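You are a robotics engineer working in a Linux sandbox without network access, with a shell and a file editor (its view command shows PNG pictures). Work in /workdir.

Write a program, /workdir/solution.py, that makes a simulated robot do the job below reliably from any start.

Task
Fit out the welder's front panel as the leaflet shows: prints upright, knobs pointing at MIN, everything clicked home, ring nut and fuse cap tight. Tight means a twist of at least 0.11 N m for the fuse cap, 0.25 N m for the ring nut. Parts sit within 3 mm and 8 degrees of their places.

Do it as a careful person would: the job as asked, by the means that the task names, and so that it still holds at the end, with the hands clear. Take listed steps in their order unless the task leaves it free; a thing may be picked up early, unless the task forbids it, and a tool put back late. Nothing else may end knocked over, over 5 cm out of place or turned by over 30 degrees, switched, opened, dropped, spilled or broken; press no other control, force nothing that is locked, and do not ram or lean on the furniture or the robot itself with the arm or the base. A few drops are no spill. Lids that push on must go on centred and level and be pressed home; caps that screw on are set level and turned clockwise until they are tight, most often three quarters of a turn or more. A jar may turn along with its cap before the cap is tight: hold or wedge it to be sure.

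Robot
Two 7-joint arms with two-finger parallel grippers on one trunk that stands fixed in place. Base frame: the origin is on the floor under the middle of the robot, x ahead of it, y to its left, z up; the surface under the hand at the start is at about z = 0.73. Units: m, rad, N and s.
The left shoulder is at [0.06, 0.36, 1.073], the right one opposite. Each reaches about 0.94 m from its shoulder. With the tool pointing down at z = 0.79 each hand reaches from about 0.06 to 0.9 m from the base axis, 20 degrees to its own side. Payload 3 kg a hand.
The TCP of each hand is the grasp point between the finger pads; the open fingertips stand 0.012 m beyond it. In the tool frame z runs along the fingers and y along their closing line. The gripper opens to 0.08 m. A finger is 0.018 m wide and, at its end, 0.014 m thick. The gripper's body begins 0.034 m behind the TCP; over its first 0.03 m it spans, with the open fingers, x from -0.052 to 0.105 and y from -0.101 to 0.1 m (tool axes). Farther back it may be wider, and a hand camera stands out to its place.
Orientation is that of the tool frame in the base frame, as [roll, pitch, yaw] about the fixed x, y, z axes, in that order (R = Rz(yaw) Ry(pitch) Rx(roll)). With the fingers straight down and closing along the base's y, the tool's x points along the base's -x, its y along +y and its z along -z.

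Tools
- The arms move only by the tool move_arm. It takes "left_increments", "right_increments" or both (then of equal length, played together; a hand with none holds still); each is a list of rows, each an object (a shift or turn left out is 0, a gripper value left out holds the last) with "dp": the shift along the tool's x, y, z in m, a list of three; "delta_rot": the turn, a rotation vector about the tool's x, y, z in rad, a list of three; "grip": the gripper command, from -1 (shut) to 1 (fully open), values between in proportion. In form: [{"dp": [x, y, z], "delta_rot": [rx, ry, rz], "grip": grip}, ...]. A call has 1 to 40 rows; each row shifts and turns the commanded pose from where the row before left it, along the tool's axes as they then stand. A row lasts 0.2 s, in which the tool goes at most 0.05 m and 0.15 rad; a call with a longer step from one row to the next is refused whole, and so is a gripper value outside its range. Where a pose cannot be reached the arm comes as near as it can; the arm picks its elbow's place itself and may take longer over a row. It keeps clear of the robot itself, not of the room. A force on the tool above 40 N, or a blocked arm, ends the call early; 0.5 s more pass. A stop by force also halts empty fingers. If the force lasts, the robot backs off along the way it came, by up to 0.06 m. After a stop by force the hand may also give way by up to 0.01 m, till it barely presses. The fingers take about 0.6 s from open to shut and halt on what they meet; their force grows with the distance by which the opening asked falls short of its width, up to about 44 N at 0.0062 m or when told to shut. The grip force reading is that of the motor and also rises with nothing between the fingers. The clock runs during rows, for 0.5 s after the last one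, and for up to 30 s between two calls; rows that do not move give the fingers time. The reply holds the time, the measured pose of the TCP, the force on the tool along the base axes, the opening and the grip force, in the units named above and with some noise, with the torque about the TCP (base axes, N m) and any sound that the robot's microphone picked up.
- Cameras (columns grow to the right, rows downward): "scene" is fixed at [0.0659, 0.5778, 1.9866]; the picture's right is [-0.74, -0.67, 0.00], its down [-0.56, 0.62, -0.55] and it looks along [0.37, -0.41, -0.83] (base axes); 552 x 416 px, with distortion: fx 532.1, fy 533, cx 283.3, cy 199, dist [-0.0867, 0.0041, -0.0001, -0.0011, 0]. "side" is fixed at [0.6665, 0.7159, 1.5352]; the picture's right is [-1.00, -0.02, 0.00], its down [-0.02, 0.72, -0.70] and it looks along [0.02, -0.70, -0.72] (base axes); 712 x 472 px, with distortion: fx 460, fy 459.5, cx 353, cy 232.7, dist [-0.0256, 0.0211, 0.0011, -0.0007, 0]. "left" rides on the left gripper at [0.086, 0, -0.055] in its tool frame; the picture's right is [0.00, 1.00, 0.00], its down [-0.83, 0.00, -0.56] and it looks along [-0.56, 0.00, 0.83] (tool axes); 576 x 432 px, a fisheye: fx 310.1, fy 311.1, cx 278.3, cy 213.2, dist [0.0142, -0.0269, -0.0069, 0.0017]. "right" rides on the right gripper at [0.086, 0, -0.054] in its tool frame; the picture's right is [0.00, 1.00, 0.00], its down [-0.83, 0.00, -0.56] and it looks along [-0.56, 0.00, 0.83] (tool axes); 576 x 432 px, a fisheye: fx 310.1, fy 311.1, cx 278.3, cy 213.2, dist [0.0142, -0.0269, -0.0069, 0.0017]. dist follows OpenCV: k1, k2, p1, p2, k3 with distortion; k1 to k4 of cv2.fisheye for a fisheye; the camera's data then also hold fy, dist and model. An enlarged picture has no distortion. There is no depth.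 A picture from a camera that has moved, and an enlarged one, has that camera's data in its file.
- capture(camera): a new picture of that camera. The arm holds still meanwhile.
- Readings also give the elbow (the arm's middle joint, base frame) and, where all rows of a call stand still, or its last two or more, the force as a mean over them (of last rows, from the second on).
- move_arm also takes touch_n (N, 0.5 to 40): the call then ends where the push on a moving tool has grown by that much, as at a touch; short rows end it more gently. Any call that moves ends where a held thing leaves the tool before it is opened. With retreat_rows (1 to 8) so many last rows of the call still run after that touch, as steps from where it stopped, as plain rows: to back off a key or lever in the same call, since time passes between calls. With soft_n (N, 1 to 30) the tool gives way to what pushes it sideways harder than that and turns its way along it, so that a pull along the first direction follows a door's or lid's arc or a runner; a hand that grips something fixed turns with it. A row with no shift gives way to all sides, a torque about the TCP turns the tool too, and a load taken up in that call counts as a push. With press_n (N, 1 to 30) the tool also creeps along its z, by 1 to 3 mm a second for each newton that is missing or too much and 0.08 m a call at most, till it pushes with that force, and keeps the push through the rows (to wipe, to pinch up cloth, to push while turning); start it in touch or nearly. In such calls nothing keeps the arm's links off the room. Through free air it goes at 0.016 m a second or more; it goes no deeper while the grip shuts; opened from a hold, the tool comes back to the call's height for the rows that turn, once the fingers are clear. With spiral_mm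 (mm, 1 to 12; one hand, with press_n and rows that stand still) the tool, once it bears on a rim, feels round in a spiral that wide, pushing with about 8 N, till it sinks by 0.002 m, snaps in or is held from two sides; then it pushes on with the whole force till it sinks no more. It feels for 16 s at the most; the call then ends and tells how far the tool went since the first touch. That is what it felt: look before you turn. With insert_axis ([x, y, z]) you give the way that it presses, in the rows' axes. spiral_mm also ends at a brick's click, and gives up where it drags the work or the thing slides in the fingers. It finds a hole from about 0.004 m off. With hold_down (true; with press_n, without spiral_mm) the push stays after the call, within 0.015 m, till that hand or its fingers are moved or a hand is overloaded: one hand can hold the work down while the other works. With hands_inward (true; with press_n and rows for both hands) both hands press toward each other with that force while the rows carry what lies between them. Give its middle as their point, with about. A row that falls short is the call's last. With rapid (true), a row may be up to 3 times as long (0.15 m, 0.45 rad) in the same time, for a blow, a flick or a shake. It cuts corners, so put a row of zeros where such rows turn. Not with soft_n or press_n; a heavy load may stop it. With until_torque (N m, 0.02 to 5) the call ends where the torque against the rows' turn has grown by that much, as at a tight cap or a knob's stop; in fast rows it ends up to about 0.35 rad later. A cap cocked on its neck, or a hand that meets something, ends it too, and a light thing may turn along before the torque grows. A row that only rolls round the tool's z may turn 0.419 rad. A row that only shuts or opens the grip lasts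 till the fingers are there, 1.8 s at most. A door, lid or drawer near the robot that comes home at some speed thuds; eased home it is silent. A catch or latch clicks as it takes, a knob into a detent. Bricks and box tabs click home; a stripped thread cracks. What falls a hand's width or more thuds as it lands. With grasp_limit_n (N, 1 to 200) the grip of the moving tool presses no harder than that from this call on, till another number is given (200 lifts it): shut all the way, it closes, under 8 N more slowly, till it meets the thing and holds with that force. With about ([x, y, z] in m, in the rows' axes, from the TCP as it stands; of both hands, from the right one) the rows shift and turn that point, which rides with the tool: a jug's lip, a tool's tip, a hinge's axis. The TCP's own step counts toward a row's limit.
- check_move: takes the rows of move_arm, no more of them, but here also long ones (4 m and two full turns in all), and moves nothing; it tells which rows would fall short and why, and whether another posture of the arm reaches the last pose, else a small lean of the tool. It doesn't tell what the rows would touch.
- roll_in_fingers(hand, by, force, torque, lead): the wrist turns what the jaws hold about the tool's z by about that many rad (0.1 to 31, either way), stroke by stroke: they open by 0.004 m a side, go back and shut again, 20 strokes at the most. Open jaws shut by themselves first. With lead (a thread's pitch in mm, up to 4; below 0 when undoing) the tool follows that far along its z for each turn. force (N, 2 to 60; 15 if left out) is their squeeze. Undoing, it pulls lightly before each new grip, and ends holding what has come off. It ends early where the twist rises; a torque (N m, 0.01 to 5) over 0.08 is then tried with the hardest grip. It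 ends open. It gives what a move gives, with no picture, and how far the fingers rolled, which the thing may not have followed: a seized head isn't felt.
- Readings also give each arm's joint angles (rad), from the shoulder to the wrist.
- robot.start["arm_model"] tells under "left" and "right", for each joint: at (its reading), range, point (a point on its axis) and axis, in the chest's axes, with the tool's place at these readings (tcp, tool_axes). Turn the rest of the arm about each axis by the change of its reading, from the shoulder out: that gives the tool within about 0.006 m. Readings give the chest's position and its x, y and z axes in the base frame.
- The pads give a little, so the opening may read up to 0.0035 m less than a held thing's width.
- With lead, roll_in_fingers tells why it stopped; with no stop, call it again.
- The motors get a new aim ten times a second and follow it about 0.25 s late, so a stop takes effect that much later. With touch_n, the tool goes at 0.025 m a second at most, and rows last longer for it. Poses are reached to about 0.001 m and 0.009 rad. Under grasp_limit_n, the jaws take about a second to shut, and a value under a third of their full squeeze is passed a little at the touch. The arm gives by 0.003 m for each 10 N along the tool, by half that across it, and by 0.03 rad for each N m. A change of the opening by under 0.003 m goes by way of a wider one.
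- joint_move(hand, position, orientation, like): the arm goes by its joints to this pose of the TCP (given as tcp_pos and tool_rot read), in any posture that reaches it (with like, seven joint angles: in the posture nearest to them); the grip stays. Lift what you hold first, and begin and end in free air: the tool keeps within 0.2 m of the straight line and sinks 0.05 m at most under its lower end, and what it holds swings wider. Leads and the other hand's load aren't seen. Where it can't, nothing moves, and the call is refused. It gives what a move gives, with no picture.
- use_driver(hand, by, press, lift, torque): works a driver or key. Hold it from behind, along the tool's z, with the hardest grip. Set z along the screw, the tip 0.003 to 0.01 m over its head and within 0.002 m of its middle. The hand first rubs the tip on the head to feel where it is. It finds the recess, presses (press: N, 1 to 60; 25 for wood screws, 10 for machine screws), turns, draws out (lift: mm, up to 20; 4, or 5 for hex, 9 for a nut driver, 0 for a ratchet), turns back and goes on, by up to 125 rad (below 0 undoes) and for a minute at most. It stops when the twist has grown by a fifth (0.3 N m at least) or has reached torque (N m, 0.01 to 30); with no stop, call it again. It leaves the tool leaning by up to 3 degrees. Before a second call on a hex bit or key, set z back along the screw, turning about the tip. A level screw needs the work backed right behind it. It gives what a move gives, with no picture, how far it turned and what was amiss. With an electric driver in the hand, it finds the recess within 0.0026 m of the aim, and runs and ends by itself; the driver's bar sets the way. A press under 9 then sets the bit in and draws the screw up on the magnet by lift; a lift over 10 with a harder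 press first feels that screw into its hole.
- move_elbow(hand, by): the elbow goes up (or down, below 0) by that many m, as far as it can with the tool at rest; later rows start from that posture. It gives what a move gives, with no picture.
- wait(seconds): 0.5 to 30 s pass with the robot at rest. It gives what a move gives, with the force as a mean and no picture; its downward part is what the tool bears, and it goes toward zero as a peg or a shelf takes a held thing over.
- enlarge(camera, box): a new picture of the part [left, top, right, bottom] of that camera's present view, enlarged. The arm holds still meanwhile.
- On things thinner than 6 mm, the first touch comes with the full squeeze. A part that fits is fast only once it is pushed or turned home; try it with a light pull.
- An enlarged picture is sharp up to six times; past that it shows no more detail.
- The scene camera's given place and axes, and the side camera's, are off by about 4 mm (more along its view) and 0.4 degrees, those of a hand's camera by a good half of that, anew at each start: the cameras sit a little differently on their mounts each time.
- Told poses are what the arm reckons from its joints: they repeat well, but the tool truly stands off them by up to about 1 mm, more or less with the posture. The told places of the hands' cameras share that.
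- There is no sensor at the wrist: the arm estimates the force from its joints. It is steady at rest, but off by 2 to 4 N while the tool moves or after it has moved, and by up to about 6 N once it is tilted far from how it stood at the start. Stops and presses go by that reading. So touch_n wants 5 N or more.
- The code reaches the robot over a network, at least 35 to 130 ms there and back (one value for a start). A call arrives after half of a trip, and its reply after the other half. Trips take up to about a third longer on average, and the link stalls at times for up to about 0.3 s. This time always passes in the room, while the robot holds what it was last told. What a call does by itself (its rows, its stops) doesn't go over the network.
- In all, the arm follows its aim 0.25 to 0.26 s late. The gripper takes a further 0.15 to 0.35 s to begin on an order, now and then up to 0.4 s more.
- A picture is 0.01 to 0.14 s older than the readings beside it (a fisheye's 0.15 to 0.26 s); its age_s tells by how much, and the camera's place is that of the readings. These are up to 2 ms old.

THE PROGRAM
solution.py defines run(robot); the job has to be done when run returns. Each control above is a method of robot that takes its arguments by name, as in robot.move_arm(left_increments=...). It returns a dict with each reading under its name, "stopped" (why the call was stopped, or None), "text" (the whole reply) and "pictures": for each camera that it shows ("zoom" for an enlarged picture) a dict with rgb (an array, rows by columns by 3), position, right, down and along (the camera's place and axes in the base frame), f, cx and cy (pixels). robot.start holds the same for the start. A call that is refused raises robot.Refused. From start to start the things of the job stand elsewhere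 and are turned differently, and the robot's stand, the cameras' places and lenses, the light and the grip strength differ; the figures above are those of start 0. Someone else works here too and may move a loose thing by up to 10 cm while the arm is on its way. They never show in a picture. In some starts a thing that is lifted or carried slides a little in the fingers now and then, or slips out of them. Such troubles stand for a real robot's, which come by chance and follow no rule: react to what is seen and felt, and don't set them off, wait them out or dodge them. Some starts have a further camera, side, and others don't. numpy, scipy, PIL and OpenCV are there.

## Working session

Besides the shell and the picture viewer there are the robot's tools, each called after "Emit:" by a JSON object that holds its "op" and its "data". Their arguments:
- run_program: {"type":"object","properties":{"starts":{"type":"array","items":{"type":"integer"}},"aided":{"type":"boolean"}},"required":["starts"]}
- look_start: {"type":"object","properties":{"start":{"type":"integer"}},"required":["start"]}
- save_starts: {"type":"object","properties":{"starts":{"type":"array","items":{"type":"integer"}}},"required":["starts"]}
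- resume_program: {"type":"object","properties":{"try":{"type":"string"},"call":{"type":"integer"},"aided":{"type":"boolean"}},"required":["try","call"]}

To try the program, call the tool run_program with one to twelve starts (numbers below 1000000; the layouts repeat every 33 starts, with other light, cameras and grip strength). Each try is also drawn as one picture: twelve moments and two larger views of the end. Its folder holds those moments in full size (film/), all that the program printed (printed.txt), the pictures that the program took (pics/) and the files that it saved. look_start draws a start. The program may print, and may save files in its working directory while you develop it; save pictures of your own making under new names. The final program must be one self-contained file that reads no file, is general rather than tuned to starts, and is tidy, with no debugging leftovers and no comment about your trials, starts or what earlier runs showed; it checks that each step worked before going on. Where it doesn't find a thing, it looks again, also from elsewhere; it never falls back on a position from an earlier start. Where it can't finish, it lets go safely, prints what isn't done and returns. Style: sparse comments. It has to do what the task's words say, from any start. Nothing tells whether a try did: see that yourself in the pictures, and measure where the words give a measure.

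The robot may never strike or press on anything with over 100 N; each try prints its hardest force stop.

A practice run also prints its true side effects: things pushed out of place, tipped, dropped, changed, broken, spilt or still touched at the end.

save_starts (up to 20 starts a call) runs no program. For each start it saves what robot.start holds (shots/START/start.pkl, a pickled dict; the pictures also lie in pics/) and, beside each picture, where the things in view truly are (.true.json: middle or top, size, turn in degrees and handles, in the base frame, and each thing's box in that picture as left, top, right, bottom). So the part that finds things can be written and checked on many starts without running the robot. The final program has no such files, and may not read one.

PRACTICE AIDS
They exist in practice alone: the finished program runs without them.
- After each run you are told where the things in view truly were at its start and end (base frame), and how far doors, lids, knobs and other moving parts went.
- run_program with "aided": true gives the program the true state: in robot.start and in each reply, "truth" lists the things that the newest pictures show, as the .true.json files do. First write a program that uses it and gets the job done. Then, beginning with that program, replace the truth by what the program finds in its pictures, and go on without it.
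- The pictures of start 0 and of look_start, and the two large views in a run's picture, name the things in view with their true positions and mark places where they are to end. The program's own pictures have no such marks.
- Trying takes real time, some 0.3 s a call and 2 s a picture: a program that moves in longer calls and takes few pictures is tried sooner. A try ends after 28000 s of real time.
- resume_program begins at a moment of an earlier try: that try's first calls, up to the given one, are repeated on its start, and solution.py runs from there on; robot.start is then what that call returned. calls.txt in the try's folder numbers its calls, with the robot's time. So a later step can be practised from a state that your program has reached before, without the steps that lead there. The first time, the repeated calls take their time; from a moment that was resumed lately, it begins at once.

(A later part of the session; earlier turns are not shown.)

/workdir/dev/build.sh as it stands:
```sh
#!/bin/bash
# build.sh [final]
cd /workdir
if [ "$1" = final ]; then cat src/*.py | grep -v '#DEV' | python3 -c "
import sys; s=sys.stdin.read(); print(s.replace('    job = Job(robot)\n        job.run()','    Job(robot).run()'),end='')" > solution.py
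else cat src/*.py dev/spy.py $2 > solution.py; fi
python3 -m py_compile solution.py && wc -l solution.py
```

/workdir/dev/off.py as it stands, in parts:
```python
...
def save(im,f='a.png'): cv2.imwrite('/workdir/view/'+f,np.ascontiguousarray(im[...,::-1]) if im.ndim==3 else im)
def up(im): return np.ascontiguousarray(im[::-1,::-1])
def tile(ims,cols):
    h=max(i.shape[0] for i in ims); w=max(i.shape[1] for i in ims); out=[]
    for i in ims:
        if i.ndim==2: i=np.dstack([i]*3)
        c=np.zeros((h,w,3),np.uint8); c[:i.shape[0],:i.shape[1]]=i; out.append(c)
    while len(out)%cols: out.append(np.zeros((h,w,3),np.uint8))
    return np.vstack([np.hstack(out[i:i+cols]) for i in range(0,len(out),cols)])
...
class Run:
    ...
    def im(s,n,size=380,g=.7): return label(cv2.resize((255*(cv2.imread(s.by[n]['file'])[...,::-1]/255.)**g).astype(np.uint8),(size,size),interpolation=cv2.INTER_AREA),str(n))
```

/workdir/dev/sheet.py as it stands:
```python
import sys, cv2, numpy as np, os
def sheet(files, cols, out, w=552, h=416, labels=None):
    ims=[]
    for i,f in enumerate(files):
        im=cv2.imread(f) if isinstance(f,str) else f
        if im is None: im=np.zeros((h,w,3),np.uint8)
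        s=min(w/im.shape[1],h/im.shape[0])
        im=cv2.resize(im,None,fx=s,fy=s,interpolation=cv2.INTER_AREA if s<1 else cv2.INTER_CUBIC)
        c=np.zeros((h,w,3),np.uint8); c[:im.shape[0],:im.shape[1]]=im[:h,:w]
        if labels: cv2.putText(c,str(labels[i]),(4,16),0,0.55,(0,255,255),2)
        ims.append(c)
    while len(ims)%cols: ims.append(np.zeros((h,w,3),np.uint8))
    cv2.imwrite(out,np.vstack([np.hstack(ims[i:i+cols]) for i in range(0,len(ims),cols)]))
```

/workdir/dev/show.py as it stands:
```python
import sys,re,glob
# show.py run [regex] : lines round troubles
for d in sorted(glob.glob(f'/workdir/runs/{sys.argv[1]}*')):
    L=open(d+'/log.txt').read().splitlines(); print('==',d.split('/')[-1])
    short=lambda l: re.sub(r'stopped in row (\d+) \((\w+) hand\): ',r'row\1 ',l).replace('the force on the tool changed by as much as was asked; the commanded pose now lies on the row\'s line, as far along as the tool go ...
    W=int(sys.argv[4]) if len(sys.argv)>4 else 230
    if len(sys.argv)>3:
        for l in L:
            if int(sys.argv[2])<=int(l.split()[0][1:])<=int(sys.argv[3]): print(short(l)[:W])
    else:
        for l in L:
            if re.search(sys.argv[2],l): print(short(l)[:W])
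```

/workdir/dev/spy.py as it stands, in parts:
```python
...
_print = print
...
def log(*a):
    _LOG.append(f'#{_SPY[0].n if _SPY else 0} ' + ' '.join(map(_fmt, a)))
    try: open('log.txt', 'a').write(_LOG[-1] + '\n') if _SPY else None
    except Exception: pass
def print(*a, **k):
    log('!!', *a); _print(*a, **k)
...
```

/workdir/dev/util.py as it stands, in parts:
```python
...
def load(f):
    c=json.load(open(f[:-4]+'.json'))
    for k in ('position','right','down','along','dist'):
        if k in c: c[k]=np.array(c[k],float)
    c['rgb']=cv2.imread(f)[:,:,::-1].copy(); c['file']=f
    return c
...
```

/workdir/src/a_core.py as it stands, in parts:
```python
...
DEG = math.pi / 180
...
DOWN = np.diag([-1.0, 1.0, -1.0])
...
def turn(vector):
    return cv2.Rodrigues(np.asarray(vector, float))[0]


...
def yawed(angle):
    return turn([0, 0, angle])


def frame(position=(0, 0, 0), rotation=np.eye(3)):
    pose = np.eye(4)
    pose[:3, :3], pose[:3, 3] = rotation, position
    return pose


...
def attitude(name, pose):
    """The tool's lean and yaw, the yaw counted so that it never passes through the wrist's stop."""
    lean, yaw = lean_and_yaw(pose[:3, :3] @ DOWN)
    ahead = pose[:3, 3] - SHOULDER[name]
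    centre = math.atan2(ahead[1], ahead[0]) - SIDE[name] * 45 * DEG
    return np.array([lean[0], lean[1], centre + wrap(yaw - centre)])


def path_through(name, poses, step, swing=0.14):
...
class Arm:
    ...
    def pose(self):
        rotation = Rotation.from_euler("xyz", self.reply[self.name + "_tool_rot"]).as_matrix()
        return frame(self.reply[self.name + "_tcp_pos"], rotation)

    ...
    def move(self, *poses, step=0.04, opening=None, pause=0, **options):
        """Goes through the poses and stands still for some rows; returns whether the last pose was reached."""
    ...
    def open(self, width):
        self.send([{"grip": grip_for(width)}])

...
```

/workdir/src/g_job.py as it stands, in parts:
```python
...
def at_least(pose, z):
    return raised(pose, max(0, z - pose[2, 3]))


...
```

View /workdir/runs/016_start75/film.png

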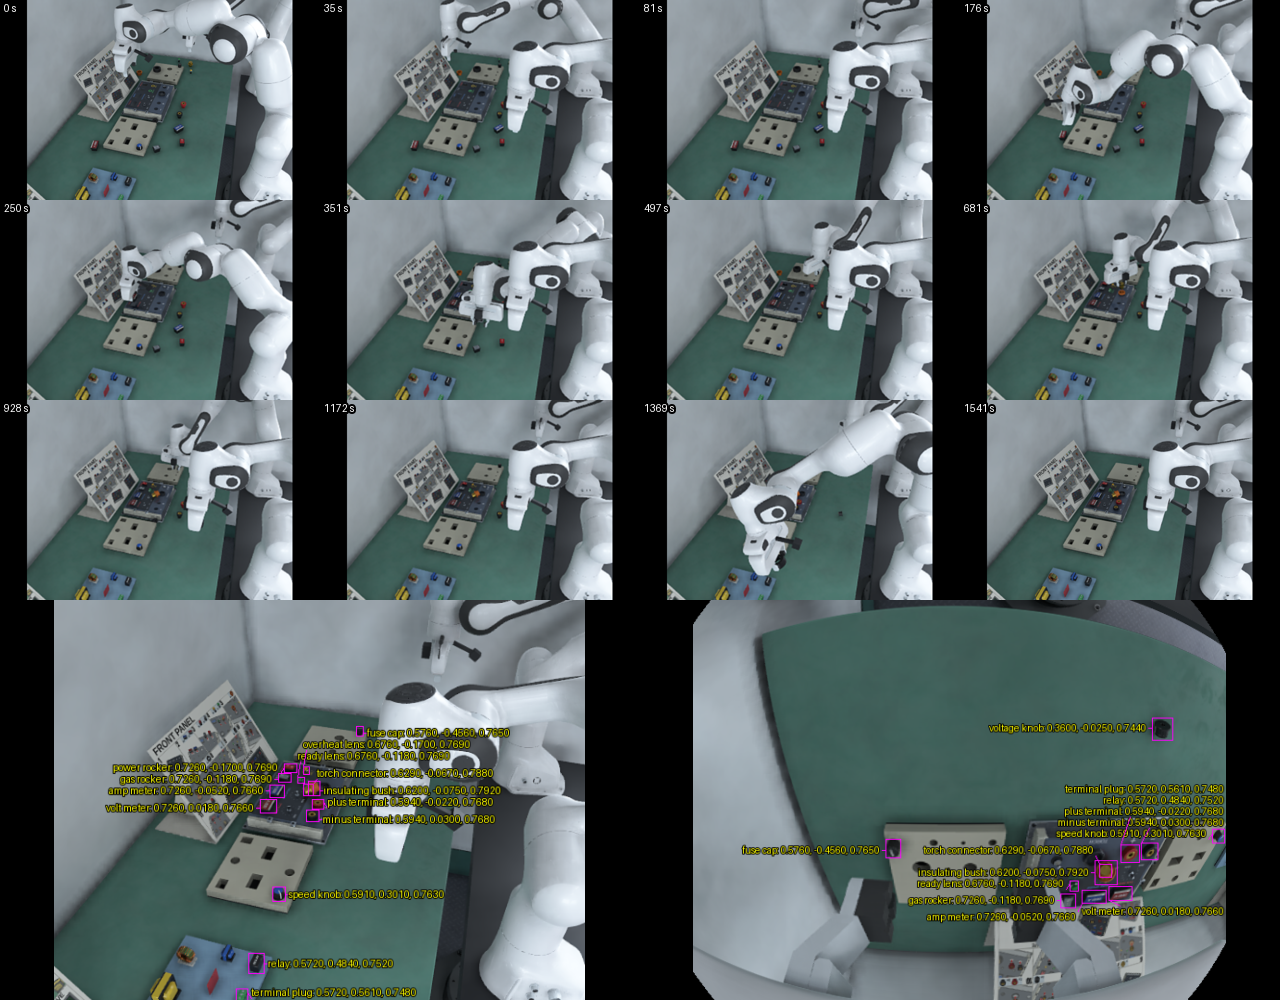

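```bash
cd /workdir; ls runs/016_start75/film; python3 - <<'E'
import pickle,glob
for d in sorted(glob.glob('runs/016*')):
    b=pickle.load(open(d+'/data.pkl','rb'))['bench']; print(d[-8:], [round(b[k],3) for k in ('near','far','right','left')])
s=pickle.load(open(glob.glob('shots/9/start.pkl')[0],'rb')); print(s['arm_model']['right'])
E
```

```text
00_0s.png
01_35s.png
02_81s.png
03_176s.png
04_250s.png
05_351s.png
06_497s.png
07_681s.png
08_928s.png
09_1172s.png
10_1369s.png
11_1541s.png
_start66 [np.float64(0.224), np.float64(1.04), np.float64(-0.63), np.float64(0.798)]
_start70 [np.float64(0.268), np.float64(1.09), np.float64(-0.578), np.float64(0.798)]
_start75 [np.float64(0.224), np.float64(1.036), np.float64(-0.63), np.float64(0.798)]
_start76 [np.float64(0.222), np.float64(1.038), np.float64(-0.678), np.float64(0.798)]
_start79 [np.float64(0.224), np.float64(1.04), np.float64(-0.528), np.float64(0.798)]
_start80 [np.float64(0.268), np.float64(1.09), np.float64(-0.58), np.float64(0.798)]
_start81 [np.float64(0.266), np.float64(1.088), np.float64(-0.578), np.float64(0.798)]
_start82 [np.float64(0.222), np.float64(1.038), np.float64(-0.63), np.float64(0.798)]
_start83 [np.float64(0.224), np.float64(1.042), np.float64(-0.58), np.float64(0.798)]
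_start84 [np.float64(0.266), np.float64(1.088), np.float64(-0.63), np.float64(0.798)]
_start87 [np.float64(0.266), np.float64(1.088), np.float64(-0.58), np.float64(0.798)]
_start88 [np.float64(0.32), np.float64(1.14), np.float64(-0.63), np.float64(0.798)]
{'at': [0.10001, -0.51051, 0.11641, 2.53666, 0.06301, 1.11404, 0.17349], 'range': [[-2.86234, 2.86234], [-1.72788, 1.72788], [-2.86234, 2.86234], [0.10472, 3.03687], [-2.86234, 2.86234], [-0.57596, 3.12414], [-3.64774, 2.07694]], 'point': [[0.06, -0.36, 0.0], [0.06, -0.36, 0.0], [-0.0936, -0.3754, 0.2757], [-0.0235, -0.3587, 0.3157], [0.3508, -0.2878, 0.22], [0.3508, -0.2878, 0.22], [0.4374, -0.2727, 0.113]], 'axis': [[0.0, 0.0, 1.0], [-0.0998, 0.995, 0.0], [-0.4862, -0.0488, 0.8725], [-0.1999, 0.9782, -0.0567], [0.8837, 0.155, -0.4416], [-0.1729, 0.9849, -0.0003], [-0.0006, -0.0004, -1.0]], 'slides': [False, False, False, False, False, False, False], 'tcp': [0.4373, -0.2727, 0.013], 'tool_axes': [[-1.0, -0.0003, 0.0006], [-0.0003, 1.0, -0.0004], [-0.0006, -0.0004, -1.0]]}
```

```bash
cd /workdir; export OMP_NUM_THREADS=1; python3 dev/show.py 016_start75 325 413 200 | grep -v 'search\|last look'; cat > /tmp/t1.py <<'E'
exec(open('/workdir/dev/off.py').read())
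R=Run('016_start75'); ns=[n for n in R.by if 335<n<412 and R.by[n]['kind']=='enlarge']; print(ns)
for n in ns: print(n,{k[:12]:(t['centre'],t['tilt']) for k,t in R.by[n]['truth'].items() if k in('insulating bush','torch connector','ring nut') and t['centre'][1]>-.2})
pick=[n for n in ns if any(k in R.by[n]['truth'] and R.by[n]['truth'][k]['centre'][1]>-.2 for k in ('insulating bush','torch connector','ring nut'))]
save(tile([up(R.im(n,330)) for n in pick[:10]],5))
E
rm -f view/a.png; python3 /tmp/t1.py
```

```text
== 016_start75
#325 plan insulating bush right final 0.4 pitch 0 at [0.0 0.0 28.0] w 38 open 50 rel 50 goal [0.5999 -0.1022 0.766] tilt 0
#333 grip 37.7 of 38.0 [-0.6, 1, 0]
#338 in hand insulating bush [[0.3256 -0.2819 0.0993], tilt, 0, yaw, 166]
#342 insert [-0.2227 0.518 0.0069]  None 37.4 [-9.1, -5.9, 11.7]
#345 mounted 99/98/w1358 e0.3,-0.6 dz 1.2 yaw -0.0
#349 inspect torch connector right 2 [torch connector:43/42/w529 e-0.5,0.8 y0.0, torch connector:40/40/w178 e-0.8,0.7,z3.4 T168/0, torch connector:40/40/w177 e-0.9,0.7,z3.4 T168/0]
#350 plan torch connector right final 0.3 pitch 0 at [0.0 0.0 36.0] w 26 open 38 rel 38 goal [0.5999 -0.1022 0.77] tilt 0
#356 grip 25.5 of 25.7 [1, 1, 0.7]
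#361 in hand torch connector [[0.3 -0.3 -1.7], tilt, 1, yaw, -87]
#366 insert [-1.3 -1.5 1.9]  None 25.2 [-0.2, -0.2, 1]
#369 mounted 86/88/w1100 e-1.2,-0.3 y-1.0 dz 0.5 yaw 4.0
#375 inspect ring nut right 3 [ring nut:76/76/w3948 e-0.0,-0.2, ring nut:82/81/w3470 e0.2,-0.1 T45/0, ring nut:82/81/w3465 e-0.1,-0.1 T46/0]
#376 plan ring nut right final 0.5 pitch 0 at [0.0 0.0 20.0] w 51 open 63 rel 63 goal [0.5999 -0.1022 0.7793] tilt 0
#384 grip 50.7 of 51.1 [-0.7, -0.3, 1.4]
#389 in hand ring nut [[-0.0 -1.0 -5.2], tilt, 1, yaw, -29]
#394 insert [-0.4 0.5 6.0]  None 49.6 [0.1, 0, 0.2]
#396   . move_arm None row2 the held thing left the tool [[0.6, -0.1, 0.83]]
#397 !! the ring nut slipped out of the fingers
#404 inspect ring nut left 3 [ring nut:32/32/w228 e-1.6,-0.4]
#405 plan ring nut left final 0.5 pitch 0 at [0.0 0.0 20.0] w 51 open 63 rel 63 goal [0.5985 -0.1022 0.7786] tilt 0
#413 grip 50.0 of 51.1 [3.7, 0.1, -1.4]
[338, 345, 347, 349, 352, 361, 369, 371, 373, 375, 378, 389, 400, 402, 404, 407]
338 {'insulating b': ([0.6, -0.103, 0.818], 0)}
345 {'insulating b': ([0.6, -0.101, 0.777], 0)}
347 {'insulating b': ([0.6, -0.101, 0.777], 0)}
349 {'insulating b': ([0.6, -0.101, 0.777], 0)}
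352 {'insulating b': ([0.6, -0.101, 0.777], 0)}
361 {'insulating b': ([0.6, -0.101, 0.777], 0), 'torch connec': ([0.6, -0.103, 0.83], 1)}
369 {'insulating b': ([0.6, -0.103, 0.777], 0), 'torch connec': ([0.6, -0.103, 0.788], 0)}
371 {'insulating b': ([0.6, -0.103, 0.777], 0), 'torch connec': ([0.6, -0.103, 0.788], 0)}
373 {'insulating b': ([0.6, -0.103, 0.777], 0), 'torch connec': ([0.6, -0.103, 0.788], 0)}
375 {'insulating b': ([0.6, -0.103, 0.777], 0), 'torch connec': ([0.6, -0.103, 0.788], 0)}
378 {'insulating b': ([0.6, -0.103, 0.777], 0), 'torch connec': ([0.6, -0.103, 0.788], 0)}
389 {'insulating b': ([0.6, -0.103, 0.777], 0), 'torch connec': ([0.6, -0.103, 0.788], 0), 'ring nut': ([0.6, -0.103, 0.828], 1)}
400 {'insulating b': ([0.6, -0.103, 0.777], 0), 'torch connec': ([0.6, -0.103, 0.788], 0), 'ring nut': ([0.6, -0.102, 0.791], 0)}
402 {'insulating b': ([0.6, -0.103, 0.777], 0), 'torch connec': ([0.6, -0.103, 0.788], 0), 'ring nut': ([0.6, -0.102, 0.791], 0)}
404 {'insulating b': ([0.6, -0.103, 0.777], 0), 'torch connec': ([0.6, -0.103, 0.788], 0), 'ring nut': ([0.6, -0.102, 0.791], 0)}
407 {'insulating b': ([0.6, -0.103, 0.777], 0), 'torch connec': ([0.6, -0.103, 0.788], 0), 'ring nut': ([0.6, -0.102, 0.791], 0)}
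```

View /workdir/view/a.png

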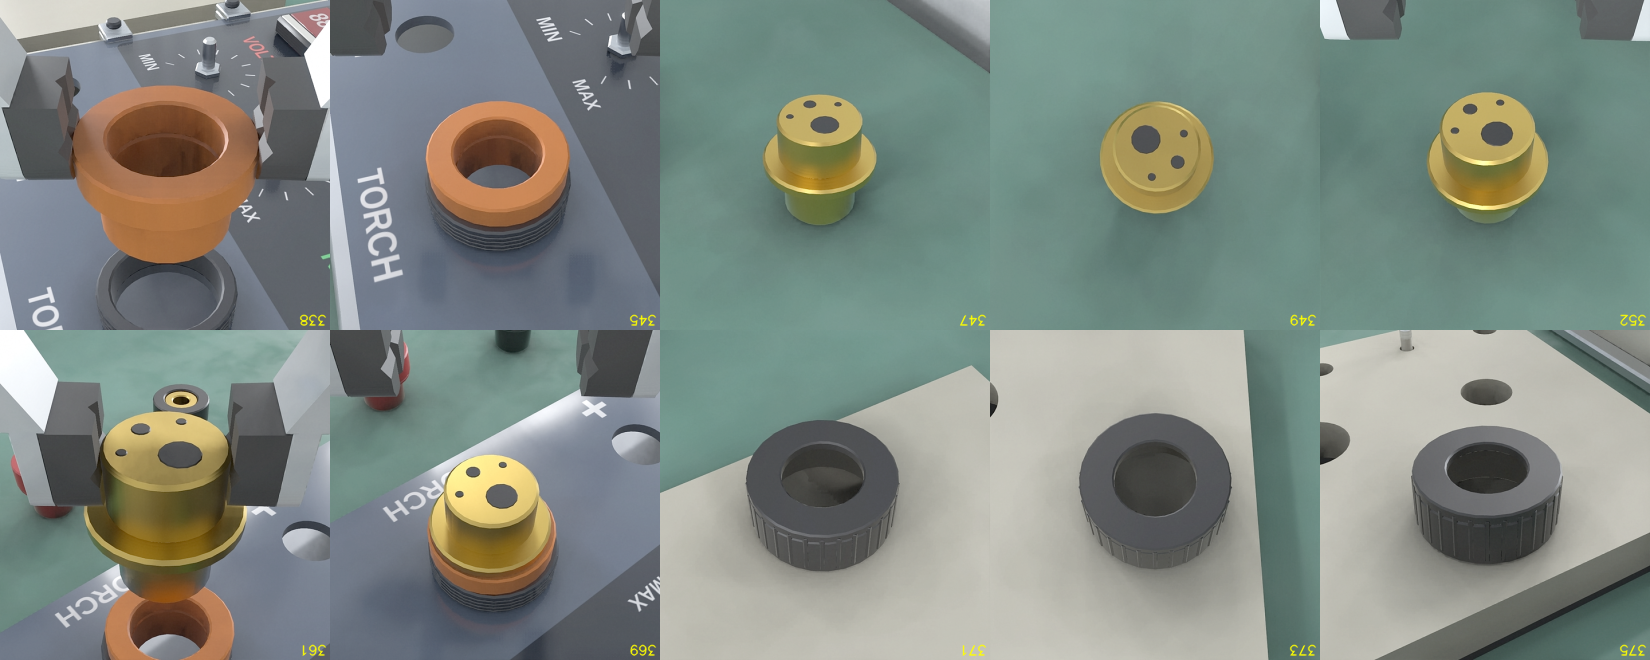

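```bash
cd /workdir; python3 - <<'E'
import glob,re,numpy as np
n=0
for d in sorted(glob.glob('runs/01[46]*')):
    L=open(d+'/log.txt').read().splitlines()
    for i,l in enumerate(L):
        m=re.match(r'#(\d+) in hand (.*) \[\[(.*)\], tilt, (\d+), yaw, (\S+)\]',l)
        if m:
            n+=1; e=np.array(m[3].split(),float)
            if np.abs(e).max()>1.9 or int(m[4])>2:
                nxt=[re.sub(r'None|\[[^\]]*,[^\]]*\]','',x.split(' ',1)[1])[:45] for x in L[i+1:i+5] if ' insert' in x or ' press' in x or '!!' in x]
                print(d[-11:],m[1],m[2],e,'tilt',m[4],'yaw',m[5],nxt)
print(n)
E
grep -h "left the tool" runs/016*/log.txt | cut -c1-200 | sed 's/the held thing left the tool; the commanded pose is now the measured one//'; grep -h " press " runs/016*/log.txt | wc -l;  grep -h " press " runs/016*/log.txt | head -20
```

```text
014_start34 105 amp meter [-1.2 -0.5 -2.6] tilt 1 yaw -90 ['insert [0.6 1.3 2.2] snap  or is held from tw']
014_start34 130 gas rocker [-3.5 -1.2 -2.8] tilt 3 yaw -90 ['insert [3.0 1.7 0.7] snap  or is held from tw']
014_start34 231 insulating bush [-1.6  2.2 -0.2] tilt 0 yaw -172 ['insert [-0.2413 -0.1984 -0.3997]   or is held']
014_start34 497 speed knob [-2.8  0.9 -0.2] tilt 0 yaw -94 ['insert [2.8 0.2 0.3] snap  or is held from tw']
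014_start39 382 torch connector [ 0.5 -2.5 -0.4] tilt 0 yaw -90 ['insert [0.3 1.8 0.2]   or is held from two si']
014_start39 409 ring nut [-1.  -2.9  1.5] tilt 0 yaw -33 ['insert [0.5493 1.198 -0.7771]   50.2 ']
014_start39 442 fuse [-0.6 -2.4  0.1] tilt 1 yaw -107 ['insert [0.7 1.6 -2.1]   or is held from two s']
014_start39 470 fuse cap [-1.2 -2.9 -0.2] tilt 1 yaw -84 ['insert [0.9 1.6 -0.5]   or is held from two s']
014_start53 131 amp meter [-1.4 -0.9 -4.7] tilt 0 yaw -90 ['insert [1.0 0.0 2.3] snap  or is held from tw']
016_start66 471 voltage knob [1.5 2.3 0.2] tilt 1 yaw -89 ['insert [-1.178 -0.6344 0.3362] snap  23.0 ']
016_start66 494 speed knob [0.9 2.  1. ] tilt 1 yaw -90 ['insert [-0.2551 -0.7345 -0.0638] snap  23.0 ']
016_start75 389 ring nut [-0.  -1.  -5.2] tilt 1 yaw -29 ['insert [-0.4 0.5 6.0]   49.6 ', '!! the ring nut slipped out of the fingers']
016_start79 272 overheat lens [-0.6 -2.1  0.6] tilt 1 yaw -12 ['insert [0.9391 0.8337 0.2245] snap  15.5 ']
016_start79 301 insulating bush [-0.6  2.3 -0.9] tilt 1 yaw 46 ['insert [1.8 -5.7 8.2]   37.7 ', 'insert [1.4 -4.8 9.6]   37.4 ']
016_start79 455 fuse cap [-0.4 -2.1 -0.4] tilt 1 yaw -98 ['insert [0.7386 0.5429 -1.276]   22.2 ']
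016_start81 104 amp meter [ 0.6 -2.   0.4] tilt 0 yaw -89 ['insert [-0.3111 0.8258 -0.0714] snap  29.1 ']
016_start82 474 minus terminal [ 0.4 -2.  -0.5] tilt 1 yaw 126 ['insert [1.1 1.4 -0.4] snap  31.1 ']
016_start87 179 power rocker [ 0.1 -1.1 -2.6] tilt 0 yaw -90 ['insert [-0.2 0.4 3.5] snap  30.9 ']
234
#94   . move_arm None stopped in row 4 (left hand):  [[0.793, 0.266, 0.805]]
#233   . move_arm None stopped in row 20 (right hand):  [[0.717, -0.164, 0.863]]
#396   . move_arm None stopped in row 2 (right hand):  [[0.6, -0.1, 0.83]]
#423   . move_arm None stopped in row 4 (left hand):  [[0.51, 0.345, 0.806]]
0
```

```bash
cd /workdir; python3 dev/show.py 016_start66 '  \.|check|!!|blocked|ready' | cut -c1-220 | grep -v search; python3 dev/show.py 016_start79 '  \.|check|!!|blocked|voltage knob (l|r)|bush|insert .*  None' | cut -c1-220| grep -v search; python3 dev/show.py 016_start84 '  \.|check|!!|blocked|gas|last look .*T' | cut -c1-220| grep -v search;  python3 dev/show.py 016_start70 '  \.|check|!!|blocked' | cut -c1-220| grep -v search; python3 dev/show.py 016_start88 '  \.|check|!!|blocked|bush|insert .*  None' | cut -c1-220| grep -v search
```

```text
== 016_start66
#108   . move_arm None row5 touch [[0.448, 0.003, 0.758]]
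#216 inspect ready lens right 2 [ready lens:55/88/w518 e0.3,0.1]
#217 plan ready lens right final 0.2 pitch 0 at [0.0 0.0 30.2] w 16 open 28 rel 28 goal [0.6759 -0.1173 0.7537] tilt 0
#219 !! the ready lens has moved
#223 inspect ready lens right 2 []
#237 inspect ready lens right 3 [ready lens:45/74/w228 e-0.2,-0.1,z1.1 T79/80, ready lens:45/73/w226 e-0.2,-0.0,z1.1 T79/80]
#237 !! there is no way to take the ready lens
#237 !! not done: the ready lens
#238   . move_arm None row19 the arm was blocked [[0.39, -0.332, 1.001]]
== 016_start79
#195 !! the ready lens has moved
#232   . move_arm None row10 the arm was blocked (forearm on something outside) [[0.397, -0.117, 0.926]]
#234   . move_arm None row2 the arm was blocked (forearm on something outside) [[0.395, -0.122, 0.928]]
#286 inspect insulating bush left 2 [insulating bush:99/99/w4475 e-1.1,-1.9]
#287 check left left hand would fall short: row 1, 2, 3, 4 (row 1: the arm would meet the other arm; short by 0.036 m and 0.262 rad; another posture of the arm reaches the last pose)
#289 plan insulating bush left final 0.4 pitch 0 at [0.0 0.0 28.0] w 38 open 50 rel 50 goal [0.5998 -0.0033 0.7658] tilt 0
#301 in hand insulating bush [[-0.6 2.3 -0.9], tilt, 1, yaw, 46]
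#305 insert [1.8 -5.7 8.2]  None 37.7 [1.3, 1.3, 1.2]
#311 insert [1.4 -4.8 9.6]  None 37.4 [1.7, 1, 1.9]
#315   . move_arm None row6 touch [[0.45, -0, 0.763]]
#318 !! the insulating bush does not go in
#322 inspect insulating bush left 2 [insulating bush:97/96/w4291 e0.1,-1.2]
#323 plan insulating bush left final 0.4 pitch 0 at [0.0 0.0 28.0] w 38 open 50 rel 50 goal [0.5998 -0.0033 0.7658] tilt 0
#334 in hand insulating bush [[0.2 1.4 -0.4], tilt, 0, yaw, 46]
#339 insert [-0.315 -0.5091 0.468]  None 37.7 [0.9, -0.1, -0.4]
#369 insert [-3.9 1.2 1.3]  None 25.5 [3.4, 1.6, -0.4]
#397 insert [-0.2 -1.9 -0.6]  None 50.0 [0.1, 1.5, 1.2]
#433 insert [-0.5 -1.4 -3.3]  None 5.6 [1.5, 3.6, 1.1]
#458 insert [0.7386 0.5429 -1.276]  None 22.2 [0.9, 0.2, 0.2]
#518 inspect voltage knob left 3 [voltage knob:82/78/w1403 e0.3,-1.0 T102/101, voltage knob:66/33/w113 e1.6,1.7 T130/101]
#518 !! there is no way to take the voltage knob
#518 !! not done: the voltage knob
== 016_start84
#91 check left left hand would fall short: row 9, 10, 11, 12 (row 9: joint 2, 7 at its end (1 is at the shoulder); short by 0.004 m and 0.209 rad; another posture of the arm reaches the last pose)
#94 check left left hand would fall short: row 9, 10, 11, 12 (row 9: joint 2, 7 at its end (1 is at the shoulder); short by 0.023 m and 0.157 rad; another posture of the arm reaches the last pose)
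#144 inspect gas rocker left 3 [gas rocker:56/55/w964 e-1.6,-0.0,z-7.3 T0/2, fuse cap:31/31/w0 FAR@0.731,0.110 T90/0, fuse cap:31/31/w0 FAR@0.730,0.109 T90/0]
#145 plan gas rocker left stage 6.1 pitch 0 at [0.0 0.0 38.0] w 26 open 39 rel 44 goal [0.382 -0.054 0.73] tilt 0
#147 last look 66/77/w573 e-1.6,-0.0,z-7.3 T0/2 bare 0.07 there 0.97 alone [5.0 -3.6 0.0]
#147 !! the gas rocker has moved
#153 inspect gas rocker left 3 [gas rocker:56/54/w975 e-1.5,0.0,z-7.3 T0/2, fuse cap:31/31/w0 FAR@0.730,0.110 T89/0, fuse cap:30/30/w0 FAR@0.731,0.110 T90/0]
#154 plan gas rocker left stage 6.1 pitch 0 at [0.0 0.0 38.0] w 26 open 39 rel 44 goal [0.382 -0.054 0.73] tilt 0
#156 last look 65/75/w541 e-1.5,0.0,z-7.3 T0/2 bare 0.08 there 0.96 alone [5.0 -4.0 0.0]
#156 !! the gas rocker has moved
#162 inspect gas rocker left 3 [gas rocker:56/54/w958 e-1.6,0.2,z-7.3 T0/2, fuse cap:32/32/w0 FAR@0.730,0.110 T89/0, fuse cap:32/33/w0 FAR@0.730,0.110 T90/0]
#163 plan gas rocker left stage 6.1 pitch 0 at [0.0 0.0 38.0] w 26 open 39 rel 44 goal [0.382 -0.054 0.73] tilt 0
#165 last look 68/76/w600 e-1.6,0.2,z-7.3 T0/2 bare 0.07 there 0.96 alone [4.6 -4.0 0.0]
#165 !! the gas rocker has moved
#165 !! not done: the gas rocker
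#303 inspect ring nut right 3 [ring nut:86/85/w5984 e-0.1,0.6, ring nut:88/88/w3941 e-0.0,1.0 T45/0, gas rocker:91/90/w348 FAR@0.781,-0.390 T141/2]
== 016_start70
#144   . move_arm None row5 touch [[0.452, -0.006, 0.757]]
#159   . move_arm None row12 the arm was blocked (forearm on something outside) [[0.36, -0.26, 0.996]]
#161 !! the arm does not get to the gas rocker
#513   . move_arm None row5 touch [[0.458, -0.005, 0.754]]
#538   . move_arm None row6 touch [[0.45, 0, 0.754]]
#569   . move_arm None row16 the arm was blocked [[0.401, -0.274, 1.011]]
#574   . move_arm None row2 the arm was blocked (forearm on something outside) [[0.4, -0.276, 1.01]]
#576   . move_arm None row2 the arm was blocked [[0.386, -0.291, 1.014]]
#596   . move_arm None row3 the arm was blocked [[0.371, -0.309, 1.022]]
== 016_start88
#242 inspect insulating bush right 2 [insulating bush:98/97/w4087 e0.8,0.2]
#243 plan insulating bush right final 0.4 pitch 0 at [0.0 0.0 28.0] w 38 open 50 rel 50 goal [0.7004 -0.1022 0.766] tilt 0
#256 in hand insulating bush [[-0.5108 -0.6328 0.7997], tilt, 1, yaw, -6]
#261 insert [1.0 6.7 5.3]  None 37.2 [0.2, 1.1, 0.5]
#267 insert [1.0 6.3 4.6]  None 37.2 [2, -0.5, 1]
#271   . move_arm None row5 touch [[0.451, -0.001, 0.76]]
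#274 !! the insulating bush does not go in
#278 inspect insulating bush right 2 [insulating bush:99/98/w4560 e0.5,-0.4]
#279 plan insulating bush right final 0.4 pitch 0 at [0.0 0.0 28.0] w 38 open 50 rel 50 goal [0.7004 -0.1022 0.766] tilt 0
#292 in hand insulating bush [[0.2745 -0.2908 -0], tilt, 0, yaw, 2]
#297 insert [0.2429 -1.026 0.2234]  None 37.0 [-1.7, -0.1, 1.1]
#323 insert [-3.0 -1.7 0.8]  None 25.8 [2.2, 1.5, 1.1]
#370 insert [-0.4571 0.074 0.3234]  None 51.5 [0.5, 0.6, -0.6]
#404 insert [-1.101 -0.6342 -0.8766]  None 5.3 [1.9, 1.8, 0.4]
#431 insert [-0.6014 0.3658 -1.177]  None 22.1 [0.2, 0, 0.5]
#529   . move_arm None row9 the arm was blocked (forearm on something outside) [[0.391, -0.169, 0.953]]
#534   . move_arm None row2 the arm was blocked (forearm on something outside) [[0.387, -0.176, 0.957]]
#536   . move_arm None row2 the arm was blocked (forearm on something outside) [[0.383, -0.184, 0.96]]
#558   . move_arm None row2 the arm was blocked (forearm on something outside) [[0.378, -0.194, 0.964]]
#563   . move_arm None row2 the arm was blocked (forearm on something outside) [[0.375, -0.203, 0.968]]
#565   . move_arm None row2 the arm was blocked (forearm on something outside) [[0.369, -0.215, 0.972]]
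#586   . move_arm None row2 the arm was blocked (forearm on something outside) [[0.365, -0.226, 0.978]]
```

```bash
cd /workdir; python3 dev/show.py 016_start70 128 162 170; sed -n 150,161p runs/016_start70/calls.txt | tr '\n' ';'; cat > dev/x1.py <<'E'

def run(robot):
    a = Arm(robot, 'right')
    def st(t): _print(t, np.round(a.pose[:3, 3], 3), np.round(a.reply['right_joint angles'], 2), 'elbow', np.round(a.reply['right_elbow'], 3), round(a.reply['clock'], 1), a.reply['stopped'])
    a.rest(); st('start')
    a.move(at_least(a.pose, .87)); st('up')
    rest = frame((0.33, -0.36, 1.05), DOWN)
    path = path_through('right', [a.pose, rest], .04)
    for p in path[3::3] + [rest]:
        a.move(p); st('go')
        if abs(a.reply['right_joint angles'][2] * a.reply['right_joint angles'][1]) > .15:
            a.reply = robot.move_elbow(hand='right', by=.3); st('  elbow'); _print('   ', a.reply['text'][:100])
E
dev/build.sh dev dev/x1.py
```

```text
== 016_start70
#132 inspect gas rocker left 3 [gas rocker:72/21/w623 e0.8,-0.8 T81/82, gas rocker:72/22/w622 e0.8,-0.9 T82/82, gas rocker:72/23/w621 e0.7,-0.8 T82/82]
#133 plan gas rocker left stage 20.2 pitch 90 at [16.0 -0.0 -2.0] w 28 open 39 rel 44 goal [0.4487 -0.0067 0.7405] tilt 84
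#135 last look 82/51/w557 e0.8,-0.8 T81/82 bare 0.02 there 0.82 alone [0.3874 0.1352 0]
#141 grip 26.9 of 28.0 [-0.9, -0.3, -1]
#144   . move_arm None row5 touch [[0.452, -0.006, 0.757]]
#145 put down [0.0256 -0.8651 0.9411] None
#155 inspect gas rocker right 3 [gas rocker:89/85/w2687 e0.8,0.5 T82/82, gas rocker:89/83/w2639 e0.7,0.4 T82/82, power rocker:85/-32/w532 FAR@0.438,-0.013 T170/0]
#158 plan gas rocker right stage 5.3 pitch 35 at [4.0 -0.0 24.0] w 32 open 44 rel 39 goal [0.4351 -0.0149 0.7308] tilt 5
#159   . move_arm None row12 the arm was blocked (forearm on something outside) [[0.36, -0.26, 0.996]]
#161 !! the arm does not get to the gas rocker
150 291.7 s move_arm;151 291.8 s enlarge;152 296.2 s move_arm;153 296.3 s enlarge;154 300.1 s move_arm;155 300.2 s enlarge;156 311.7 s move_arm;157 313.1 s joint_move;158 313.2 s check_move;159 316.1 s move_arm;160 318.7 s move_arm;161 319.9 s joint_move;2101 solution.py
```

Emit:
{"op": "resume_program", "data": {"try": "016_start70", "call": 158}}

```text
start 70: the program crashed; ended at 313 s after 0 calls; force stops 0; side effects: none; picture: runs/017_start70/film.png
truly, at the start (base frame, m): insulating bush middle [0.594, -0.234, 0.741], turned -177.0 degrees; torch connector middle [0.555, -0.478, 0.748], turned 153.0 degrees; panel fuse middle [0.679, -0.267, 0.75], turned -96.0 degrees; volt meter middle [0.868, 0.343, 0.742], turned 84.0 degrees; amp meter middle [0.691, 0.457, 0.742], turned -146.0 degrees; gas rocker middle [0.862, 0.113, 0.742], turned 175.0 degrees; power rocker middle [0.848, 0.247, 0.745], turned -116.0 degrees; voltage knob middle [0.621, 0.163, 0.744], turned -178.0 degrees; speed knob middle [0.628, 0.359, 0.763], turned -90.0 degrees; ready lens middle [0.611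, -0.286, 0.745], turned 5.0 degrees; overheat lens middle [0.535, -0.313, 0.745], turned 131.0 degrees; minus terminal middle [0.517, 0.054, 0.745], turned 19.0 degrees; plus terminal middle [0.495, 0.245, 0.745], turned 135.0 degrees; ring nut middle [0.814, -0.31, 0.765], turned -96.0 degrees; fuse cap middle [0.669, -0.373, 0.765], turned -96.0 degrees; control parts board middle [0.7, 0.28, 0.742], turned -90.0 degrees
truly, at the end (base frame, m): insulating bush middle [0.594, -0.234, 0.741], turned -177.0 degrees; torch connector middle [0.555, -0.478, 0.748], turned 153.0 degrees; panel fuse middle [0.679, -0.267, 0.75], turned -96.0 degrees; volt meter middle [0.776, 0.068, 0.766], turned -90.0 degrees; amp meter middle [0.776, -0.002, 0.766], turned -90.0 degrees; gas rocker middle [0.437, -0.014, 0.742], turned 30.0 degrees; power rocker middle [0.848, 0.247, 0.745], turned -116.0 degrees; voltage knob middle [0.621, 0.163, 0.744], turned -178.0 degrees; speed knob middle [0.628, 0.359, 0.763], turned -90.0 degrees; ready lens middle [0.611, -0.286, 0.745], turned 5.0 degrees; overheat lens middle [0.535, -0.313, 0.745], turned 131.0 degrees; minus terminal middle [0.517, 0.054, 0.745], turned 19.0 degrees; plus terminal middle [0.495, 0.245, 0.745], turned 135.0 degrees; ring nut middle [0.814, -0.31, 0.765], turned -96.0 degrees; fuse cap middle [0.669, -0.373, 0.765], turned -96.0 degrees
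Traceback (most recent call last):
  File "solution.py", line 2092, in run
    a = Arm(robot, 'right')
  File "solution.py", line 108, in __init__
    self.lens = robot.start["pictures"][name]
                ~~~~~~~~~~~~~~~~~~~~~~~^^^^^^
KeyError: 'right'
```

```bash
cd /workdir; cat > dev/x0.py <<'E'

class Arm(Arm):
    def __init__(self, robot, name):
        self.robot, self.name, self.heard = robot, name, ''
        self.reply = robot.move_arm(**{name + '_increments': [{}]})
    def st(a, t): _print(t, np.round(a.pose[:3, 3], 3), 'yaw %.0f' % (attitude(a.name, a.pose)[2] / DEG), np.round(a.reply[a.name + '_joint angles'], 2), 'elbow', np.round(a.reply[a.name + '_elbow'], 3), round(a.reply['clock'], 1), (a.reply['stopped'] or '')[20:60])
E
cat dev/x0.py - > dev/x1.py <<'E'
def run(robot):
    a = Arm(robot, 'right'); a.st('start')
    rest = a.pose
    for fix in (0, 1):
        goal = frame((0.43, -0.02, 0.865), yawed(30 * DEG) @ turn([0, -45 * DEG, 0]) @ DOWN @ yawed(math.pi))
        path = path_through('right', [a.pose, goal], .04)
        for p in path[3::3] + [goal]:
            a.move(p); a.st('go')
            if a.reply['right_elbow'][1] < (-0.42 if fix else -.47):
                if not fix: break
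                a.reply = robot.move_elbow(hand='right', by=.3); a.st('  elbow')
        path = path_through('right', [a.pose, rest], .04)
        for p in path[4::4] + [rest]:
            a.move(p); a.st('back')
            if a.reply['right_elbow'][1] < -0.42:
                a.reply = robot.move_elbow(hand='right', by=.3); a.st('  elbow')
    _print(a.reply['text'][:300])
E
dev/build.sh dev dev/x1.py
```

```text
2112 solution.py
```

Emit:
{"op": "resume_program", "data": {"try": "016_start70", "call": 158}}

```text
start 70: the program ran to its end; ended at 351 s after 35 calls; force stops 0; side effects: none; picture: runs/018_start70/film.png
truly, at the start (base frame, m): insulating bush middle [0.594, -0.234, 0.741], turned -177.0 degrees; torch connector middle [0.555, -0.478, 0.748], turned 153.0 degrees; panel fuse middle [0.679, -0.267, 0.75], turned -96.0 degrees; volt meter middle [0.868, 0.343, 0.742], turned 84.0 degrees; amp meter middle [0.691, 0.457, 0.742], turned -146.0 degrees; gas rocker middle [0.862, 0.113, 0.742], turned 175.0 degrees; power rocker middle [0.848, 0.247, 0.745], turned -116.0 degrees; voltage knob middle [0.621, 0.163, 0.744], turned -178.0 degrees; speed knob middle [0.628, 0.359, 0.763], turned -90.0 degrees; ready lens middle [0.611, -0.286, 0.745], turned 5.0 degrees; overheat lens middle [0.535, -0.313, 0.745], turned 131.0 degrees; minus terminal middle [0.517, 0.054, 0.745], turned 19.0 degrees; plus terminal middle [0.495, 0.245, 0.745], turned 135.0 degrees; ring nut middle [0.814, -0.31, 0.765], turned -96.0 degrees; fuse cap middle [0.669, -0.373, 0.765], turned -96.0 degrees; control parts board middle [0.7, 0.28, 0.742], turned -90.0 degrees
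truly, at the end (base frame, m): insulating bush middle [0.594, -0.234, 0.741], turned -177.0 degrees; torch connector middle [0.555, -0.478, 0.748], turned 153.0 degrees; panel fuse middle [0.679, -0.267, 0.75], turned -96.0 degrees; volt meter middle [0.776, 0.068, 0.766], turned -90.0 degrees; amp meter middle [0.776, -0.002, 0.766], turned -90.0 degrees; gas rocker middle [0.437, -0.014, 0.742], turned 30.0 degrees; power rocker middle [0.848, 0.247, 0.745], turned -116.0 degrees; voltage knob middle [0.621, 0.163, 0.744], turned -178.0 degrees; speed knob middle [0.628, 0.359, 0.763], turned -90.0 degrees; ready lens middle [0.611, -0.286, 0.745], turned 5.0 degrees; overheat lens middle [0.535, -0.313, 0.745], turned 131.0 degrees; minus terminal middle [0.517, 0.054, 0.745], turned 19.0 degrees; plus terminal middle [0.495, 0.245, 0.745], turned 135.0 degrees; ring nut middle [0.814, -0.31, 0.765], turned -96.0 degrees; fuse cap middle [0.669, -0.373, 0.765], turned -96.0 degrees; relay middle [0.622, 0.534, 0.752], turned -90.0 degrees
5   0.99 ] yaw 69 [ 0.63 -0.8  -0.41  3.03 -0.4   0.64 -0.61] elbow [-0.06  -0.488  1.348] 334.2 ght hand): the arm was blocked (forearm 
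  elbow [ 0.364 -0.25   0.99 ] yaw 69 [ 0.63 -0.8  -0.41  3.03 -0.41  0.64 -0.61] elbow [-0.06  -0.488  1.348] 335.1 
go [ 0.364 -0.252  0.989] yaw 70 [ 0.63 -0.79 -0.41  3.04 -0.42  0.64 -0.61] elbow [-0.059 -0.488  1.349] 335.9 ght hand): the arm was blocked (forearm 
  elbow [ 0.364 -0.252  0.989] yaw 70 [ 0.63 -0.79 -0.41  3.03 -0.42  0.64 -0.61] elbow [-0.059 -0.488  1.349] 336.8 
go [ 0.365 -0.253  0.988] yaw 70 [ 0.63 -0.79 -0.42  3.03 -0.42  0.63 -0.61] elbow [-0.059 -0.488  1.349] 337.6 ght hand): the arm was blocked (forearm 
  elbow [ 0.365 -0.253  0.988] yaw 70 [ 0.63 -0.79 -0.42  3.03 -0.42  0.63 -0.61] elbow [-0.059 -0.488  1.349] 338.5 
go [ 0.366 -0.254  0.987] yaw 70 [ 0.63 -0.78 -0.43  3.04 -0.44  0.63 -0.61] elbow [-0.058 -0.488  1.349] 339.4 ght hand): the arm was blocked (forearm 
  elbow [ 0.366 -0.254  0.987] yaw 70 [ 0.63 -0.78 -0.43  3.03 -0.44  0.63 -0.62] elbow [-0.058 -0.488  1.35 ] 340.2 
go [ 0.367 -0.254  0.986] yaw 71 [ 0.63 -0.78 -0.44  3.04 -0.44  0.62 -0.62] elbow [-0.057 -0.488  1.35 ] 341.1 ght hand): the arm was blocked (forearm 
  elbow [ 0.367 -0.255  0.986] yaw 71 [ 0.63 -0.78 -0.44  3.04 -0.44  0.62 -0.63] elbow [-0.057 -0.488  1.35 ] 342.0 
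back [ 0.367 -0.255  0.985] yaw 70 [ 0.63 -0.78 -0.44  3.04 -0.46  0.62 -0.61] elbow [-0.056 -0.489  1.35 ] 344.0 ght hand): the arm was blocked (forearm 
  elbow [ 0.367 -0.256  0.985] yaw 70 [ 0.63 -0.78 -0.44  3.04 -0.46  0.62 -0.61] elbow [-0.056 -0.488  1.35 ] 346.6 : the arm was blocked (forearm on someth
back [ 0.366 -0.257  0.983] yaw 70 [ 0.63 -0.78 -0.44  3.04 -0.47  0.62 -0.59] elbow [-0.057 -0.488  1.35 ] 347.4 ght hand): the arm was blocked (forearm 
  elbow [ 0.366 -0.257  0.983] yaw 70 [ 0.63 -0.78 -0.44  3.04 -0.47  0.62 -0.59] elbow [-0.057 -0.488  1.35 ] 348.3 
back [ 0.366 -0.258  0.982] yaw 70 [ 0.63 -0.78 -0.44  3.04 -0.48  0.62 -0.59] elbow [-0.056 -0.488  1.35 ] 349.8 ght hand): the arm was blocked (forearm 
  elbow [ 0.366 -0.257  0.982] yaw 70 [ 0.63 -0.78 -0.44  3.04 -0.48  0.62 -0.59] elbow [-0.056 -0.488  1.35 ] 350.7 
clock: 350.7
left_tcp_pos: [0.3281, 0.3613, 1.0482]
left_tool_rot: [-3.135, 0.002, -3.135]
left_force: [-1.0, -0.8, -1.6]
left_moment: [0.12, 0.04, -0.02]
left_opening: 0.0441
left_grip_force: 0.1
left_joint angles: [-0.038, -0.942, 0.035, 2.902, 0.037, 1.178, -0.026]
left_elbow: [-0.1471, 0.3491, 1
```

```bash
cd /workdir; head -14 runs/018_start70/printed.txt | cut -c1-200; python3 - <<'E'
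import pickle
s=pickle.load(open('shots/9/start.pkl','rb')); m=s['arm_model']['right']; print(m['tcp'], s['right_tcp_pos'], s['right_elbow'], s['chest position'], list(s))
E
```

```text
start [ 0.33  -0.36   1.051] yaw 0 [ 0.   -0.93  0.    2.89 -0.    1.18 -0.  ] elbow [-0.144 -0.36   1.328] 314.0 
go [ 0.339 -0.328  1.033] yaw 20 [ 0.14 -0.92 -0.04  2.95 -0.    1.05 -0.23] elbow [-0.139 -0.39   1.331] 315.2 
go [ 0.35  -0.296  1.016] yaw 40 [ 0.26 -0.88 -0.08  3.   -0.03  0.88 -0.47] elbow [-0.122 -0.416  1.338] 316.4 
go [ 0.358 -0.265  0.998] yaw 59 [ 0.53 -0.83 -0.31  3.03 -0.28  0.72 -0.55] elbow [-0.084 -0.474  1.343] 317.7 
back [ 0.346 -0.308  1.021] yaw 33 [ 0.37 -0.92 -0.24  2.98 -0.19  0.96 -0.26] elbow [-0.121 -0.453  1.328] 319.1 
  elbow [ 0.346 -0.307  1.022] yaw 33 [ 0.26 -0.9  -0.11  2.98 -0.06  0.94 -0.36] elbow [-0.128 -0.419  1.333] 320.2 
back [ 0.333 -0.35   1.044] yaw 7 [ 0.08 -0.93 -0.05  2.92 -0.03  1.13 -0.05] elbow [-0.144 -0.381  1.327] 321.7 
back [ 0.331 -0.36   1.051] yaw 0 [ 0.04 -0.93 -0.04  2.89 -0.03  1.18  0.02] elbow [-0.144 -0.37   1.328] 322.5 
go [ 0.339 -0.327  1.033] yaw 20 [ 0.17 -0.92 -0.08  2.95 -0.04  1.04 -0.21] elbow [-0.137 -0.401  1.33 ] 323.7 
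go [ 0.35  -0.297  1.016] yaw 40 [ 0.3  -0.88 -0.12  3.   -0.07  0.88 -0.44] elbow [-0.12  -0.425  1.338] 324.8 
  elbow [ 0.35  -0.297  1.016] yaw 39 [ 0.29 -0.88 -0.12  3.   -0.07  0.88 -0.44] elbow [-0.121 -0.425  1.337] 325.7 
go [ 0.358 -0.265  0.999] yaw 59 [ 0.42 -0.81 -0.16  3.03 -0.11  0.71 -0.67] elbow [-0.093 -0.442  1.349] 326.9 
  elbow [ 0.359 -0.264  0.999] yaw 59 [ 0.42 -0.81 -0.16  3.03 -0.1   0.71 -0.66] elbow [-0.093 -0.442  1.35 ] 327.8 
go [ 0.362 -0.253  0.993] yaw 66 [ 0.62 -0.81 -0.39  3.03 -0.37  0.67 -0.59] elbow [-0.065 -0.487  1.347] 329.0 ght hand): the arm was blocked (forearm 
[0.4373, -0.2727, 0.013] [0.4373, -0.2726, 1.086] [-0.023, -0.3589, 1.3892] [0.0, -0.0, 1.0731] ['stopped', 'text', 'clock', 'left_tcp_pos', 'left_tool_rot', 'left_force', 'left_moment', 'left_opening', 'left_grip_force', 'left_joint angles', 'left_elbow', 'right_tcp_pos', 'right_tool_rot', 'right_force', 'right_moment', 'right_opening', 'right_grip_force', 'right_joint angles', 'right_elbow', 'chest position', 'chest axes', 'pictures', 'arm_model']
```

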